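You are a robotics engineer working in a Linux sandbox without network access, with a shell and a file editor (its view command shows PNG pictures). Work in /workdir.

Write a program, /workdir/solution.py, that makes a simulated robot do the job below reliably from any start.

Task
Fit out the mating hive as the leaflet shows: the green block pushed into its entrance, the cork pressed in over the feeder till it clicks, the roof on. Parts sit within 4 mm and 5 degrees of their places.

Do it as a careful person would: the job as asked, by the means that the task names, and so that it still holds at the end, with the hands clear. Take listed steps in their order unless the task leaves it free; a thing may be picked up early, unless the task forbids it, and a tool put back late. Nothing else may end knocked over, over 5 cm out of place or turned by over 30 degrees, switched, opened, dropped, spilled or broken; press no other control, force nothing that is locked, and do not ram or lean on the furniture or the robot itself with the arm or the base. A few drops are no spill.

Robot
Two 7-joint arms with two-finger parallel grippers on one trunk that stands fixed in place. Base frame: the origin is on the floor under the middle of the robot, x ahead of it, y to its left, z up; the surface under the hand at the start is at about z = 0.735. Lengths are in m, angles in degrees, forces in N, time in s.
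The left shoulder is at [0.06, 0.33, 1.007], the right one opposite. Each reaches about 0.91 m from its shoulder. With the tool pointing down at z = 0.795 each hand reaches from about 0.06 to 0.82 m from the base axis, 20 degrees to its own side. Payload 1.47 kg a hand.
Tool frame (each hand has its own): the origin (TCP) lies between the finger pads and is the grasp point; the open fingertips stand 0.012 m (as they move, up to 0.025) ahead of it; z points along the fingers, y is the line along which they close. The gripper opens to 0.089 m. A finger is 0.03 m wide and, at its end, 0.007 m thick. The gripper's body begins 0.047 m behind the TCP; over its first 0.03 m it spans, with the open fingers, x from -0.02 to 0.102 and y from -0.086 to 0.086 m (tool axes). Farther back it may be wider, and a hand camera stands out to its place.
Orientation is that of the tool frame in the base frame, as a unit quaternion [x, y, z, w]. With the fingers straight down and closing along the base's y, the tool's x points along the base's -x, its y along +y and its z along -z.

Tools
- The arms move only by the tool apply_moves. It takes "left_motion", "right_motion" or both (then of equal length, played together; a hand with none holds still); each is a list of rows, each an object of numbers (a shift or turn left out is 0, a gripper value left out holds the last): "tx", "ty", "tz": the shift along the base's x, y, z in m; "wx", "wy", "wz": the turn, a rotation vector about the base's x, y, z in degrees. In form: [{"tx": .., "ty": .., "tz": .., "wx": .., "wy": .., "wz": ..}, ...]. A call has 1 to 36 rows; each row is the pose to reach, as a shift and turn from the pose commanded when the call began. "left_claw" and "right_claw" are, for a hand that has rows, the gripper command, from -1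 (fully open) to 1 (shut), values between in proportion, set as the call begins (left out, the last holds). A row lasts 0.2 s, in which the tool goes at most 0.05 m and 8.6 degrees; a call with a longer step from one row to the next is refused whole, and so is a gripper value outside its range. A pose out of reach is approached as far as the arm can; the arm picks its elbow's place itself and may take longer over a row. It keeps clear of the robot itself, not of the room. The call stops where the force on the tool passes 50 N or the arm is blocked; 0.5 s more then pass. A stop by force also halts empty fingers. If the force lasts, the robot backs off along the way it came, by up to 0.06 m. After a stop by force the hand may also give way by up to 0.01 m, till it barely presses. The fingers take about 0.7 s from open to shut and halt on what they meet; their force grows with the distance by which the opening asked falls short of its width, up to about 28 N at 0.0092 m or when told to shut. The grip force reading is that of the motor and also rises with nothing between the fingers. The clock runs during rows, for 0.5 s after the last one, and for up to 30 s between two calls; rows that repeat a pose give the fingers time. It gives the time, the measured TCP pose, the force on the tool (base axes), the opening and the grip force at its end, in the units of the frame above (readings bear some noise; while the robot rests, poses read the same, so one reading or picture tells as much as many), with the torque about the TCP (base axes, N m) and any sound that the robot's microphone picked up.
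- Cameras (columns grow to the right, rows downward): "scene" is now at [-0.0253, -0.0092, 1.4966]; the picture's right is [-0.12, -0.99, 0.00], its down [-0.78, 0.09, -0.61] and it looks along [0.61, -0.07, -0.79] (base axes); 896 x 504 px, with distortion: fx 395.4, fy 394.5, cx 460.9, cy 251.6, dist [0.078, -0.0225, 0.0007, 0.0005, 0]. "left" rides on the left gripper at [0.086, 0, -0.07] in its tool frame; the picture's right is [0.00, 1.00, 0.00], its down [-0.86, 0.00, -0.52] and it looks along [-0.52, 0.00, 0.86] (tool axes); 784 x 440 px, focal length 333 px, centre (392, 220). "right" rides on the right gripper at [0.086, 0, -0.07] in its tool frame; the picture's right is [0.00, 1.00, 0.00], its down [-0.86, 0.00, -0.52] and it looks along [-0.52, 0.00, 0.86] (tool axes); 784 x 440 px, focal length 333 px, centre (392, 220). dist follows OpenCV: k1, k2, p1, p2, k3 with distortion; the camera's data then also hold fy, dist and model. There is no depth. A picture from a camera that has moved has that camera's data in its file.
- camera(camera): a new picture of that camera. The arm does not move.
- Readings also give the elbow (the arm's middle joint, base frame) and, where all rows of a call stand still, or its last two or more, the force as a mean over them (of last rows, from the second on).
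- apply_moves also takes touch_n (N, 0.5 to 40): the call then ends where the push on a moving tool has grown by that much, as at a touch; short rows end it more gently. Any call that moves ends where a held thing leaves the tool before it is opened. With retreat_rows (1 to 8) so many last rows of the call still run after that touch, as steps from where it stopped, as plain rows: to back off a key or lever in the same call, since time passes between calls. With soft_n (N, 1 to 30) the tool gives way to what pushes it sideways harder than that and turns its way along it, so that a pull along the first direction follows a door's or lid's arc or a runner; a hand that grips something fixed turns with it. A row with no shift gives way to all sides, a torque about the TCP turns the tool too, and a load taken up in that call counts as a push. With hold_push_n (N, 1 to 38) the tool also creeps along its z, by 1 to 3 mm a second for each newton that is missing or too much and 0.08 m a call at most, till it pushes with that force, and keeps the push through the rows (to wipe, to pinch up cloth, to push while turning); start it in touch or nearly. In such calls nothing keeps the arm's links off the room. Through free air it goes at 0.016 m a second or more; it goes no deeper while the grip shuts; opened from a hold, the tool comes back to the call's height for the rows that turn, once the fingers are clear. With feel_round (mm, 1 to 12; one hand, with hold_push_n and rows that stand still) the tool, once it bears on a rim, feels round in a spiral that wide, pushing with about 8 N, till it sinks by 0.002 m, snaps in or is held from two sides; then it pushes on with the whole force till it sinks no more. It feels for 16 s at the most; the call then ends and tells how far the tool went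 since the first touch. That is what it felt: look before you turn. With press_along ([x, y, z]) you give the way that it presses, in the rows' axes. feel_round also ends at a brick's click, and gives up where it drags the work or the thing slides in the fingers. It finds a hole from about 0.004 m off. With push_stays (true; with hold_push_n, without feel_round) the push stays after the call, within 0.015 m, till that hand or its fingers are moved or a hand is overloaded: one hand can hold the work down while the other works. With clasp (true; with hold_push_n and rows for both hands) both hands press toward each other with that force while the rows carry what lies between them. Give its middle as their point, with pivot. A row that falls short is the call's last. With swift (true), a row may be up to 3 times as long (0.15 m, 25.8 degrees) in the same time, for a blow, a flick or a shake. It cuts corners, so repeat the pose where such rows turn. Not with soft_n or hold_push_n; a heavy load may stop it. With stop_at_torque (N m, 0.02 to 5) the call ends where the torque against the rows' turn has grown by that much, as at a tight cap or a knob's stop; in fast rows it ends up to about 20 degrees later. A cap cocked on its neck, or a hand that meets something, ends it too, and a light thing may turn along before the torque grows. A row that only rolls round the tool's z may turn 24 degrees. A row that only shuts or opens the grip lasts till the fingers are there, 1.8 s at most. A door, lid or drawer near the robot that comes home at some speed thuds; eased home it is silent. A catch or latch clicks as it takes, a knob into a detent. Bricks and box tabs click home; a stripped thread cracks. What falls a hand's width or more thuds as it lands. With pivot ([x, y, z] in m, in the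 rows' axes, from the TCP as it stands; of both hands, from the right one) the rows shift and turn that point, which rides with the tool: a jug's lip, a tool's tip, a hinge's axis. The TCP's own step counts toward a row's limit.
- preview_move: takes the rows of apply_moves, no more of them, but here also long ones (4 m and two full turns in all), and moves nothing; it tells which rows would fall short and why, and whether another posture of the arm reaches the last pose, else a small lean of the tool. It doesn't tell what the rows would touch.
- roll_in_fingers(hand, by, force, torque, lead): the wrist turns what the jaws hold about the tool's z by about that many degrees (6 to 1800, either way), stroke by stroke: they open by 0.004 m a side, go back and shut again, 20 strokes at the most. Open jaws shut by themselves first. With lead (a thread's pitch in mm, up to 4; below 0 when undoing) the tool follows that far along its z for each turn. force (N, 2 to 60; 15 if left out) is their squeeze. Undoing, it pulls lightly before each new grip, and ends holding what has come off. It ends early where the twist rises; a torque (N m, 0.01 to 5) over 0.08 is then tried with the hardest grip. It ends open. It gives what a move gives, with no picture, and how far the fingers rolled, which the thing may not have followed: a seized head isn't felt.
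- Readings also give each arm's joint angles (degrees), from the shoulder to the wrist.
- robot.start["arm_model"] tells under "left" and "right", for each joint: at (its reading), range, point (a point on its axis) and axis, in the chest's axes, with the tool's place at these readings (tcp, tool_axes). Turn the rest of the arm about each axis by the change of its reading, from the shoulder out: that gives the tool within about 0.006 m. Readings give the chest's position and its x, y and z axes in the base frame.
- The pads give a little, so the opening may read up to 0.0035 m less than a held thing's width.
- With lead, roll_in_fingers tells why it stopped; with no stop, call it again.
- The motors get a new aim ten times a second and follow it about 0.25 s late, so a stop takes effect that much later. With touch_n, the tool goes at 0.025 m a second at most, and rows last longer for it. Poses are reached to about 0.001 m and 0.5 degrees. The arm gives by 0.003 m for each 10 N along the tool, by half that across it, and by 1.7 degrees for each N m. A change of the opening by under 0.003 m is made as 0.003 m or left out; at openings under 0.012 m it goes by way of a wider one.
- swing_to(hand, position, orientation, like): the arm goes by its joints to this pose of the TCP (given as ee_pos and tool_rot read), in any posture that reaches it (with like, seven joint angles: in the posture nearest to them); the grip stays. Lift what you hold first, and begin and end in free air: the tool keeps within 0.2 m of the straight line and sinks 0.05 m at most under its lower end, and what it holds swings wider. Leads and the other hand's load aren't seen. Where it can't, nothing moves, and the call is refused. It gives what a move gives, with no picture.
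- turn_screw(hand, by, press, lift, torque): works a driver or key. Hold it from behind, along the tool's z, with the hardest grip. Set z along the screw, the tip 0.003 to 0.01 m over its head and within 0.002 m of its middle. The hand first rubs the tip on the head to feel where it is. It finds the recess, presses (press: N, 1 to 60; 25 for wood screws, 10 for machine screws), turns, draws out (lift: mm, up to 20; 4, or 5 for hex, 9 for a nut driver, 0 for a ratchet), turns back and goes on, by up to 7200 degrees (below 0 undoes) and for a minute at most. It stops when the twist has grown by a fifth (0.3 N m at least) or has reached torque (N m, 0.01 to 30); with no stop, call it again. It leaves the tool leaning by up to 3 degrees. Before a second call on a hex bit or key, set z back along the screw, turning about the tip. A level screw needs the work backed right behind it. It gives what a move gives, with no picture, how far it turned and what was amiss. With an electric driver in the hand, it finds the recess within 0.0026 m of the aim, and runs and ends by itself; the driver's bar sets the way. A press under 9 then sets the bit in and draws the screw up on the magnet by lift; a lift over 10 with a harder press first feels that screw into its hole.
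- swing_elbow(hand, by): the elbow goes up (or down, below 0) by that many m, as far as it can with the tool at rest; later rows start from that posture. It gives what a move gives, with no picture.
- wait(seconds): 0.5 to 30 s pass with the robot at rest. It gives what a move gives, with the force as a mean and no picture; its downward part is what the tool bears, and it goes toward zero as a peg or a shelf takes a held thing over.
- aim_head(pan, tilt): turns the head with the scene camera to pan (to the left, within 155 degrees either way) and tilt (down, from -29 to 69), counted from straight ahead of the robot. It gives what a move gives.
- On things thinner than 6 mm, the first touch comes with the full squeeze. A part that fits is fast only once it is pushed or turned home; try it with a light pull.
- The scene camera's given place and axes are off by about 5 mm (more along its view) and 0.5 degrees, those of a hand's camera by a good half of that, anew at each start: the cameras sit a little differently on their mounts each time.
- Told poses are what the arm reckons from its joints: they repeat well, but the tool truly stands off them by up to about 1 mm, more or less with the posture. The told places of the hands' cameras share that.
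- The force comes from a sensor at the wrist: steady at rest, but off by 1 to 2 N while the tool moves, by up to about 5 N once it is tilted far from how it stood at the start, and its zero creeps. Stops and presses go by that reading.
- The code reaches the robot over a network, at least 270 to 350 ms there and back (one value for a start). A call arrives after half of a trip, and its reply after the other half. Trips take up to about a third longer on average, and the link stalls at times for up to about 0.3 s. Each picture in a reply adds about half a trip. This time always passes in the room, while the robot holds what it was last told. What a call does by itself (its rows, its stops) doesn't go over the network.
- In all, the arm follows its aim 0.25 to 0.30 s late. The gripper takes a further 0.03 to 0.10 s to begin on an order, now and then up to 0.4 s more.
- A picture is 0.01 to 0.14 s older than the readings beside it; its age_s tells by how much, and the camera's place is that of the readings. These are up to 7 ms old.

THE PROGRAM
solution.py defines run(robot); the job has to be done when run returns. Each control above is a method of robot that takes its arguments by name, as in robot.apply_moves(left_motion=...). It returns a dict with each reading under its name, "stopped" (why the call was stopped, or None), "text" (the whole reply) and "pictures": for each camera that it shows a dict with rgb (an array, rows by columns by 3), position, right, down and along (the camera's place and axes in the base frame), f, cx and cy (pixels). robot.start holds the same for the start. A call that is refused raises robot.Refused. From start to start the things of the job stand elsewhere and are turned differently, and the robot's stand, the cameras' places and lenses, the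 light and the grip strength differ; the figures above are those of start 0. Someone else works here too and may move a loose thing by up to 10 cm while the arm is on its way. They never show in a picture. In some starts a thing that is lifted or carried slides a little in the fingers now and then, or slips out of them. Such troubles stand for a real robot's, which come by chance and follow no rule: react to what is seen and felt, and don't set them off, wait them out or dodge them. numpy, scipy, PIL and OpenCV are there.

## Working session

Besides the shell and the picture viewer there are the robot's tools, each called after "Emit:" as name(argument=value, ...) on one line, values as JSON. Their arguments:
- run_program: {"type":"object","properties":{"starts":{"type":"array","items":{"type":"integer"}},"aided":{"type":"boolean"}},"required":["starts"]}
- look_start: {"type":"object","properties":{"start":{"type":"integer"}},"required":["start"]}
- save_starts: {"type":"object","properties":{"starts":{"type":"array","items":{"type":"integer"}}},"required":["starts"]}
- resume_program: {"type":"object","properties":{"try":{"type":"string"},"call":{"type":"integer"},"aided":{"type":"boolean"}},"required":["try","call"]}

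Start 0 reads:
time_s: 0.0
left_ee_pos: [0.4441, 0.1318, 1.035]
left_tool_rot: [0.0, 1.0, 0.0, 0.0]
left_contact_force: [0.0, 0.0, 0.0]
left_wrist_torque: [0.0, 0.0, 0.0]
left_grip_width: 0.0887
left_finger_force: 0.1
left_joint angles: [52.3, -9.9, -23.1, 115.5, -4.0, 73.7, -149.3]
left_elbow: [0.0751, 0.3451, 1.304]
right_ee_pos: [0.4043, -0.2254, 1.0325]
right_tool_rot: [0.0, 1.0, 0.0, 0.001]
right_contact_force: [0.0, 0.0, 0.0]
right_wrist_torque: [0.0, 0.0, 0.0]
right_grip_width: 0.0887
right_finger_force: 0.2
right_joint angles: [77.6, -37.5, -46.4, 127.4, -26.5, 81.4, -138.0]
right_elbow: [0.0651, -0.4841, 1.261]
chest position: [-0.0001, -0.0, 1.0071]
chest axes: [[1.0, 0.0004, 0.0], [-0.0004, 1.0, 0.0], [0.0, 0.0, 1.0]]
head pan, tilt: [-6.9, 52.1]
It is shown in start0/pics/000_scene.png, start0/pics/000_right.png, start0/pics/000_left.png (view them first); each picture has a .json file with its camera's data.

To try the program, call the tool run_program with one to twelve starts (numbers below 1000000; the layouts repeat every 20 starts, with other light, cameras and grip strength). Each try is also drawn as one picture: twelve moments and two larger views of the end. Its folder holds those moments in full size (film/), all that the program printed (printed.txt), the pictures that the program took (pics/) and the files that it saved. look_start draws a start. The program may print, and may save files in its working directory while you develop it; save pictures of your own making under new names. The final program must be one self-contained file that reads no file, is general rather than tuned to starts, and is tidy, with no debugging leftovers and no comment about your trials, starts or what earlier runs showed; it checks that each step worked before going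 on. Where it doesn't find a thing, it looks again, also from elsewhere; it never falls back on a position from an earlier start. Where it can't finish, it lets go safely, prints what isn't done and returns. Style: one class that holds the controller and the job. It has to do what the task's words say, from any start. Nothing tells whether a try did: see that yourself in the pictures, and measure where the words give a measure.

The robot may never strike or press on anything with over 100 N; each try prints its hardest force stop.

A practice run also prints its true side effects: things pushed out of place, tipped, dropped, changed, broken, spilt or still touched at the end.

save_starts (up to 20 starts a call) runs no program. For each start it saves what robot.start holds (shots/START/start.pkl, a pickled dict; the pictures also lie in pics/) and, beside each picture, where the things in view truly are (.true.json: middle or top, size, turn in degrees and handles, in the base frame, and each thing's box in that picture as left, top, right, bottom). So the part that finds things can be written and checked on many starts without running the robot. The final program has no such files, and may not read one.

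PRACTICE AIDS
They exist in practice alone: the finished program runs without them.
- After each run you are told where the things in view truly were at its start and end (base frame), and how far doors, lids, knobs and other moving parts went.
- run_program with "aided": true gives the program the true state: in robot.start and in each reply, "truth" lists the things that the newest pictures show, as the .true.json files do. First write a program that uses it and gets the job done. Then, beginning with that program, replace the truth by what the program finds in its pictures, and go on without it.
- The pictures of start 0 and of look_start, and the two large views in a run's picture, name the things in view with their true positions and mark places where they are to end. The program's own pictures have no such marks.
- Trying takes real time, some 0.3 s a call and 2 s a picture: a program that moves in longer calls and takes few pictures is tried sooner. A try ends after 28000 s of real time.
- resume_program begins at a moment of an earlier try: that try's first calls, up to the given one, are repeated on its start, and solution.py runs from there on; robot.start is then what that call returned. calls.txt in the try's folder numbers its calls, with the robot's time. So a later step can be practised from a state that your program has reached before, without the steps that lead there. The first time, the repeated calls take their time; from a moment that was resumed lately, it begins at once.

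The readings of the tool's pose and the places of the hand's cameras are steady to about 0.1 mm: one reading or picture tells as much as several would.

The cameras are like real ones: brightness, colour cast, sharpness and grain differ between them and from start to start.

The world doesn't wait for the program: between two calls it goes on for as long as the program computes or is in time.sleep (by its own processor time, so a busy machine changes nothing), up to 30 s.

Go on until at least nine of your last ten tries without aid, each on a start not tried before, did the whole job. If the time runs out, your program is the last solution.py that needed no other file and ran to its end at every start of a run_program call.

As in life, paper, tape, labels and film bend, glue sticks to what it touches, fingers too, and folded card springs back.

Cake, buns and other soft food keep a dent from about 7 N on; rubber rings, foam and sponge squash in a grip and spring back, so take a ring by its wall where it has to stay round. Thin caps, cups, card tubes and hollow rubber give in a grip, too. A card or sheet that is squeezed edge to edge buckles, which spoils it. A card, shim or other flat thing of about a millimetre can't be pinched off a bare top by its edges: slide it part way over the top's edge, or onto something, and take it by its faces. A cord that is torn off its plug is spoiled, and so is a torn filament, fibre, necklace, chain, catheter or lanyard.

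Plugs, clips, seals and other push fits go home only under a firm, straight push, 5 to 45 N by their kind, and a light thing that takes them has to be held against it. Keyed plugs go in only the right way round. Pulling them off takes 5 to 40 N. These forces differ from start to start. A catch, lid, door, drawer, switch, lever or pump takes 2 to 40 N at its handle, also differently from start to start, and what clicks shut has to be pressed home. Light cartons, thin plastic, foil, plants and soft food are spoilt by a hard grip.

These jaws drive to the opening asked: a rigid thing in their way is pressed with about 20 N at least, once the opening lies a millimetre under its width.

```bash
cd /workdir; ls -laR . | head -50; cat start0/pics/*.json; nproc; python3 -c "import cv2, scipy, numpy; print(cv2.__version__, scipy.__version__, numpy.__version__)"
```

```text
.:
total 16
drwxr-xr-x  4 agent agent 4096 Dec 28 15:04 .
drwxr-xr-x 22 root  root  4096 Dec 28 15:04 ..
drwxr-xr-x  2 agent agent 4096 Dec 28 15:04 pics
drwxr-xr-x  3 agent agent 4096 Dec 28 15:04 start0

./pics:
total 8
drwxr-xr-x 2 agent agent 4096 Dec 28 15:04 .
drwxr-xr-x 4 agent agent 4096 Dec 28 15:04 ..

./start0:
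total 12
drwxr-xr-x 3 agent agent 4096 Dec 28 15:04 .
drwxr-xr-x 4 agent agent 4096 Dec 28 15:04 ..
drwxr-xr-x 2 agent agent 4096 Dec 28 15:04 pics

./start0/pics:
total 1704
drwxr-xr-x 2 agent agent   4096 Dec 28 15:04 .
drwxr-xr-x 3 agent agent   4096 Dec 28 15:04 ..
-rw-r--r-- 1 agent agent    197 Jan  1  1970 000_left.json
-rw-r--r-- 1 agent agent 562916 Jan  1  1970 000_left.png
-rw-r--r-- 1 agent agent    191 Jan  1  1970 000_right.json
-rw-r--r-- 1 agent agent 495378 Jan  1  1970 000_right.png
-rw-r--r-- 1 agent agent    278 Jan  1  1970 000_scene.json
-rw-r--r-- 1 agent agent 663551 Jan  1  1970 000_scene.png
{"position": [0.3578, 0.1312, 1.1052], "right": [-0.0006, 1.0, -0.0015], "down": [0.8555, 0.0013, 0.5177], "along": [0.5177, -0.0009, -0.8555], "f": 333.0, "cx": 392.0, "cy": 220.0, "age_s": 0.026}{"position": [0.317, -0.2246, 1.1023], "right": [0.0, 1.0, -0.0004], "down": [0.8547, 0.0002, 0.519], "along": [0.519, -0.0004, -0.8547], "f": 333.0, "cx": 392.0, "cy": 220.0, "age_s": 0.034}{"position": [-0.0253, -0.0092, 1.4966], "right": [-0.1191, -0.9929, 0.0], "down": [-0.7831, 0.0939, -0.6147], "along": [0.6103, -0.0732, -0.7887], "f": 395.4, "cx": 460.9, "cy": 251.6, "fy": 394.5, "dist": [0.078, -0.0225, 0.0007, 0.0005, 0], "model": "radial", "age_s": 0.044}2
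4.12.0 1.16.1 2.3.5
```

View /workdir/start0/pics/000_scene.png

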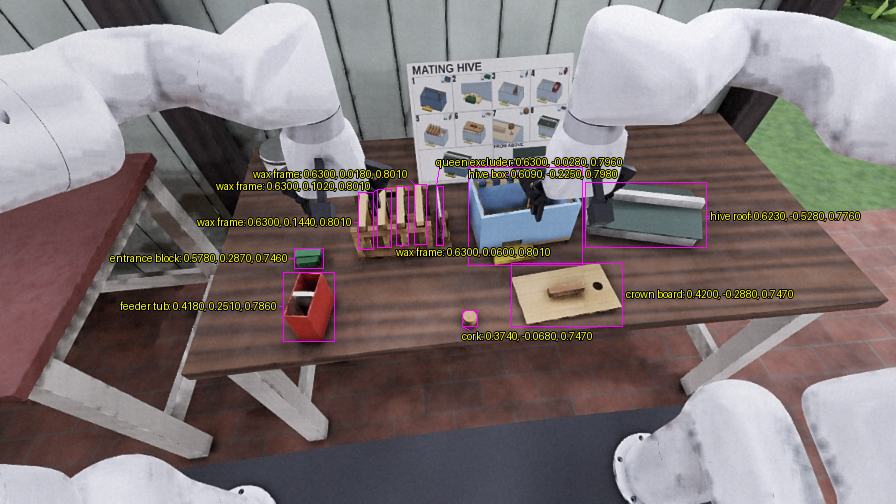

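View /workdir/start0/pics/000_right.png

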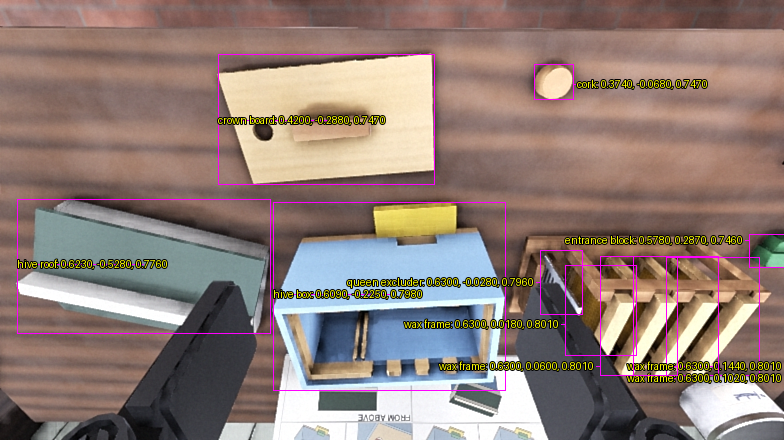

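View /workdir/start0/pics/000_left.png

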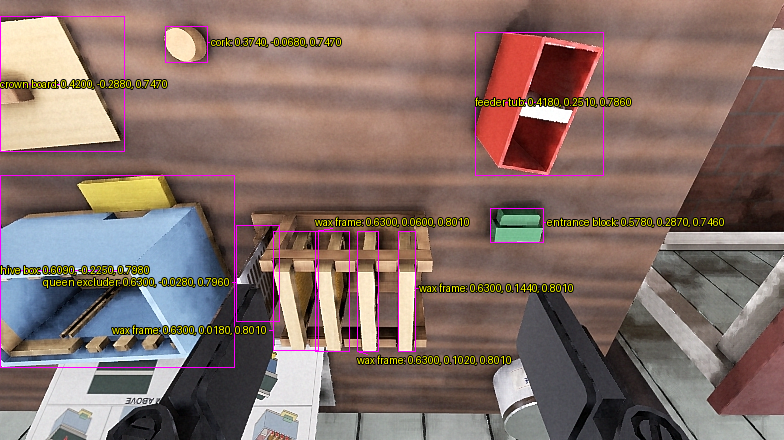

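Emit:
save_starts(starts=[0,1,2,3,4,5,6,7,8,9,10,11,12,13,14,15,16,17,18,19])

```text
shots/0: start.pkl, pics/000_scene.true.json, pics/000_right.true.json, pics/000_left.true.json
shots/1: start.pkl, pics/000_scene.true.json, pics/000_right.true.json, pics/000_left.true.json
shots/2: start.pkl, pics/000_scene.true.json, pics/000_right.true.json, pics/000_left.true.json
shots/3: start.pkl, pics/000_scene.true.json, pics/000_right.true.json, pics/000_left.true.json
shots/4: start.pkl, pics/000_scene.true.json, pics/000_right.true.json, pics/000_left.true.json
shots/5: start.pkl, pics/000_scene.true.json, pics/000_right.true.json, pics/000_left.true.json
shots/6: start.pkl, pics/000_scene.true.json, pics/000_right.true.json, pics/000_left.true.json
shots/7: start.pkl, pics/000_scene.true.json, pics/000_right.true.json, pics/000_left.true.json
shots/8: start.pkl, pics/000_scene.true.json, pics/000_right.true.json, pics/000_left.true.json
shots/9: start.pkl, pics/000_scene.true.json, pics/000_right.true.json, pics/000_left.true.json
shots/10: start.pkl, pics/000_scene.true.json, pics/000_right.true.json, pics/000_left.true.json
shots/11: start.pkl, pics/000_scene.true.json, pics/000_right.true.json, pics/000_left.true.json
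shots/12: start.pkl, pics/000_scene.true.json, pics/000_right.true.json, pics/000_left.true.json
shots/13: start.pkl, pics/000_scene.true.json, pics/000_right.true.json, pics/000_left.true.json
shots/14: start.pkl, pics/000_scene.true.json, pics/000_right.true.json, pics/000_left.true.json
shots/15: start.pkl, pics/000_scene.true.json, pics/000_right.true.json, pics/000_left.true.json
shots/16: start.pkl, pics/000_scene.true.json, pics/000_right.true.json, pics/000_left.true.json
shots/17: start.pkl, pics/000_scene.true.json, pics/000_right.true.json, pics/000_left.true.json
shots/18: start.pkl, pics/000_scene.true.json, pics/000_right.true.json, pics/000_left.true.json
shots/19: start.pkl, pics/000_scene.true.json, pics/000_right.true.json, pics/000_left.true.json
```

```bash
cd /workdir; ls -la . shots shots/0 shots/0/pics 2>/dev/null
```

```text
.:
total 20
drwxr-xr-x  5 agent agent 4096 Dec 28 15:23 .
drwxr-xr-x 22 root  root  4096 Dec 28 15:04 ..
drwxr-xr-x  2 agent agent 4096 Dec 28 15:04 pics
drwxr-xr-x 22 agent agent 4096 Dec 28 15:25 shots
drwxr-xr-x  3 agent agent 4096 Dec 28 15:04 start0

shots:
total 88
drwxr-xr-x 22 agent agent 4096 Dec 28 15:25 .
drwxr-xr-x  5 agent agent 4096 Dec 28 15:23 ..
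drwxr-xr-x  3 agent agent 4096 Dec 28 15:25 0
drwxr-xr-x  3 agent agent 4096 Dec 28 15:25 1
drwxr-xr-x  3 agent agent 4096 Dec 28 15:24 10
drwxr-xr-x  3 agent agent 4096 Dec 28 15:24 11
drwxr-xr-x  3 agent agent 4096 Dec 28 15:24 12
drwxr-xr-x  3 agent agent 4096 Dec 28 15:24 13
drwxr-xr-x  3 agent agent 4096 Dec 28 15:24 14
drwxr-xr-x  3 agent agent 4096 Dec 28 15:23 15
drwxr-xr-x  3 agent agent 4096 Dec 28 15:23 16
drwxr-xr-x  3 agent agent 4096 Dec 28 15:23 17
drwxr-xr-x  3 agent agent 4096 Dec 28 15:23 18
drwxr-xr-x  3 agent agent 4096 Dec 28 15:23 19
drwxr-xr-x  3 agent agent 4096 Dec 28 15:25 2
drwxr-xr-x  3 agent agent 4096 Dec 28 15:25 3
drwxr-xr-x  3 agent agent 4096 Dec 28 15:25 4
drwxr-xr-x  3 agent agent 4096 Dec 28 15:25 5
drwxr-xr-x  3 agent agent 4096 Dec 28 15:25 6
drwxr-xr-x  3 agent agent 4096 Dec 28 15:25 7
drwxr-xr-x  3 agent agent 4096 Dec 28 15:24 8
drwxr-xr-x  3 agent agent 4096 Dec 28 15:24 9

shots/0:
total 3364
drwxr-xr-x  3 agent agent    4096 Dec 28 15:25 .
drwxr-xr-x 22 agent agent    4096 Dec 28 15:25 ..
drwxr-xr-x  2 agent agent    4096 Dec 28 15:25 pics
-rw-r--r--  1 agent agent 3429392 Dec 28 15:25 start.pkl

shots/0/pics:
total 1760
drwxr-xr-x 2 agent agent   4096 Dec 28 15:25 .
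drwxr-xr-x 3 agent agent   4096 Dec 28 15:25 ..
-rw-r--r-- 1 agent agent    197 Jan  1  1970 000_left.json
-rw-r--r-- 1 agent agent 576556 Jan  1  1970 000_left.png
-rw-r--r-- 1 agent agent   1864 Jan  1  1970 000_left.true.json
-rw-r--r-- 1 agent agent    191 Jan  1  1970 000_right.json
-rw-r--r-- 1 agent agent 507447 Jan  1  1970 000_right.png
-rw-r--r-- 1 agent agent   1868 Jan  1  1970 000_right.true.json
-rw-r--r-- 1 agent agent    278 Jan  1  1970 000_scene.json
-rw-r--r-- 1 agent agent 681335 Jan  1  1970 000_scene.png
-rw-r--r-- 1 agent agent   1901 Jan  1  1970 000_scene.true.json
```

```bash
cd /workdir; cat shots/0/pics/000_scene.true.json; echo; python3 -c "
import pickle
d=pickle.load(open('shots/0/start.pkl','rb'))
for k,v in d.items():
    if k=='pictures':
        for c,p in v.items(): print(c,{a:(b if a!='rgb' else b.shape) for a,b in p.items()})
    else: print(k,':',v)
"
python3 - <<'E'
import cv2,numpy as np
for j in range(0,20,4):
    ims=[cv2.imread(f'/workdir/shots/{i}/pics/000_scene.png') for i in range(j,j+4)]
    cv2.imwrite(f'/workdir/pics/sc{j}.png',np.vstack([np.hstack(ims[:2]),np.hstack(ims[2:])]))
E
```

```text
{"time_s": 0.0, "things": [{"name": "hive box", "centre": [0.609, -0.225, 0.798], "size": [0.228, 0.176, 0.126], "yaw": -85.0, "tilt": 0, "foot_top_z": [0.735, 0.861], "box": [468, 167, 582, 265]}, {"name": "wax frame", "centre": [0.63, 0.144, 0.801], "size": [0.016, 0.12, 0.096], "yaw": -90.0, "tilt": 0, "foot_top_z": [0.753, 0.849], "box": [358, 192, 373, 249]}, {"name": "wax frame", "centre": [0.63, 0.102, 0.801], "size": [0.016, 0.12, 0.096], "yaw": -90.0, "tilt": 0, "foot_top_z": [0.753, 0.849], "box": [377, 189, 391, 247]}, {"name": "wax frame", "centre": [0.63, 0.06, 0.801], "size": [0.016, 0.12, 0.096], "yaw": -90.0, "tilt":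 0, "foot_top_z": [0.753, 0.849], "box": [396, 186, 408, 245]}, {"name": "wax frame", "centre": [0.63, 0.018, 0.801], "size": [0.016, 0.12, 0.096], "yaw": -90.0, "tilt": 0, "foot_top_z": [0.753, 0.849], "box": [414, 184, 426, 244]}, {"name": "queen excluder", "centre": [0.63, -0.028, 0.796], "size": [0.004, 0.102, 0.103], "yaw": -90.0, "tilt": 0, "foot_top_z": [0.745, 0.848], "box": [436, 186, 443, 245]}, {"name": "feeder tub", "centre": [0.418, 0.251, 0.786], "size": [0.046, 0.1, 0.102], "yaw": -99.0, "tilt": 0, "foot_top_z": [0.735, 0.837], "box": [283, 272, 334, 341]}, {"name": "entrance block", "centre": [0.578, 0.287, 0.746], "size": [0.058, 0.038, 0.022], "yaw": 90.0, "tilt": 0, "foot_top_z": [0.735, 0.757], "box": [294, 248, 323, 268]}, {"name": "crown board", "centre": [0.42, -0.288, 0.747], "size": [0.212, 0.12, 0.024], "yaw": -85.0, "tilt": 0, "foot_top_z": [0.735, 0.759], "box": [511, 263, 622, 326]}, {"name": "hive roof", "centre": [0.623, -0.528, 0.776], "size": [0.256, 0.166, 0.082], "yaw": 73.0, "tilt": 0, "foot_top_z": [0.735, 0.817], "box": [585, 182, 706, 247]}, {"name": "cork", "centre": [0.374, -0.068, 0.747], "size": [0.03, 0.03, 0.024], "yaw": 85.0, "tilt": 0, "foot_top_z": [0.735, 0.759], "box": [462, 310, 477, 326]}]}
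stopped : None
text : time_s: 0.0
left_ee_pos: [0.4441, 0.1318, 1.035]
left_tool_rot: [0.0, 1.0, 0.0, 0.0]
left_contact_force: [0.0, 0.0, 0.0]
left_wrist_torque: [0.0, 0.0, 0.0]
left_grip_width: 0.0887
left_finger_force: 0.1
left_joint angles: [52.3, -9.9, -23.1, 115.5, -4.0, 73.7, -149.3]
left_elbow: [0.0751, 0.3451, 1.304]
right_ee_pos: [0.4043, -0.2254, 1.0325]
right_tool_rot: [0.0, 1.0, 0.0, 0.001]
right_contact_force: [0.0, 0.0, 0.0]
right_wrist_torque: [0.0, 0.0, 0.0]
right_grip_width: 0.0887
right_finger_force: 0.2
right_joint angles: [77.6, -37.5, -46.4, 127.4, -26.5, 81.4, -138.0]
right_elbow: [0.0651, -0.4841, 1.261]
chest position: [-0.0001, -0.0, 1.0071]
chest axes: [[1.0, 0.0004, 0.0], [-0.0004, 1.0, 0.0], [0.0, 0.0, 1.0]]
head pan, tilt: [-6.9, 52.1]
time_s : 0.0
left_ee_pos : [0.4441, 0.1318, 1.035]
left_tool_rot : [0.0, 1.0, 0.0, 0.0]
left_contact_force : [0.0, 0.0, 0.0]
left_wrist_torque : [0.0, 0.0, 0.0]
left_grip_width : 0.0887
left_finger_force : 0.1
left_joint angles : [52.3, -9.9, -23.1, 115.5, -4.0, 73.7, -149.3]
left_elbow : [0.0751, 0.3451, 1.304]
right_ee_pos : [0.4043, -0.2254, 1.0325]
right_tool_rot : [0.0, 1.0, 0.0, 0.001]
right_contact_force : [0.0, 0.0, 0.0]
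right_wrist_torque : [0.0, 0.0, 0.0]
right_grip_width : 0.0887
right_finger_force : 0.2
right_joint angles : [77.6, -37.5, -46.4, 127.4, -26.5, 81.4, -138.0]
right_elbow : [0.0651, -0.4841, 1.261]
chest position : [-0.0001, -0.0, 1.0071]
chest axes : [[1.0, 0.0004, 0.0], [-0.0004, 1.0, 0.0], [0.0, 0.0, 1.0]]
head pan, tilt : [-6.9, 52.1]
scene {'position': array([-0.0253, -0.0092,  1.4966]), 'right': array([-0.1191, -0.9929,  0.    ]), 'down': array([-0.7831,  0.0939, -0.6147]), 'along': array([ 0.6103, -0.0732, -0.7887]), 'f': 395.4, 'cx': 460.9, 'cy': 251.6, 'fy': 394.5, 'dist': array([ 0.078 , -0.0225,  0.0007,  0.0005,  0.    ]), 'model': 'radial', 'age_s': 0.044, 'rgb': (504, 896, 3)}
right {'position': array([ 0.317 , -0.2246,  1.1023]), 'right': array([ 0.e+00,  1.e+00, -4.e-04]), 'down': array([8.547e-01, 2.000e-04, 5.190e-01]), 'along': array([ 5.190e-01, -4.000e-04, -8.547e-01]), 'f': 333.0, 'cx': 392.0, 'cy': 220.0, 'age_s': 0.034, 'rgb': (440, 784, 3)}
left {'position': array([0.3578, 0.1312, 1.1052]), 'right': array([-6.0e-04,  1.0e+00, -1.5e-03]), 'down': array([0.8555, 0.0013, 0.5177]), 'along': array([ 0.5177, -0.0009, -0.8555]), 'f': 333.0, 'cx': 392.0, 'cy': 220.0, 'age_s': 0.026, 'rgb': (440, 784, 3)}
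arm_model : {'left': {'at': [52.33, -9.88, -23.08, 115.47, -3.98, 73.66, -149.31], 'range': [[-175.0, 175.0], [-116.0, 118.0], [-175.0, 175.0], [-3.0, 181.0], [-175.0, 175.0], [-95.0, 178.0], [-175.0, 175.0]], 'point': [[0.06, 0.33, 0.0], [0.06, 0.33, 0.0], [0.0293, 0.3698, 0.2887], [0.0746, 0.3447, 0.2969], [0.3787, 0.1705, 0.2748], [0.3787, 0.1705, 0.2748], [0.4441, 0.1317, 0.1779]], 'axis': [[0.0, 0.0, -1.0], [0.7916, 0.6111, 0.0], [0.1049, -0.1358, -0.9852], [0.4922, 0.8679, -0.0673], [-0.8252, 0.4899, 0.2811], [0.5103, 0.86, -0.0007], [0.0002, 0.0007, 1.0]], 'slides': [False, False, False, False, False, False, False], 'tcp': [0.4441, 0.1316, 0.0281], 'tool_axes': [[-1.0, -0.0002, 0.0002], [-0.0002, 1.0, -0.0007], [-0.0002, -0.0007, -1.0]]}, 'right': {'at': [77.55, -37.51, -46.38, 127.42, -26.53, 81.41, -137.97], 'range': [[-175.0, 175.0], [-116.0, 118.0], [-175.0, 175.0], [-3.0, 181.0], [-175.0, 175.0], [-95.0, 178.0], [-175.0, 175.0]], 'point': [[0.06, -0.33, 0.0], [0.06, -0.33, 0.0], [0.0215, -0.5042, 0.2324], [0.0648, -0.4844, 0.2545], [0.3473, -0.2765, 0.2723], [0.3473, -0.2765, 0.2723], [0.4039, -0.2256, 0.1753]], 'axis': [[0.0, 0.0, 1.0], [-0.9765, 0.2156, 0.0], [-0.1313, -0.5946, 0.7932], [-0.5498, 0.7095, 0.4408], [0.7349, 0.6617, -0.1484], [-0.6692, 0.7431, -0.0009], [0.0014, 0.0001, -1.0]], 'slides': [False, False, False, False, False, False, False], 'tcp': [0.4041, -0.2256, 0.0255], 'tool_axes': [[-1.0, 0.0005, -0.0014], [0.0005, 1.0, 0.0001], [0.0014, 0.0001, -1.0]]}}
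```

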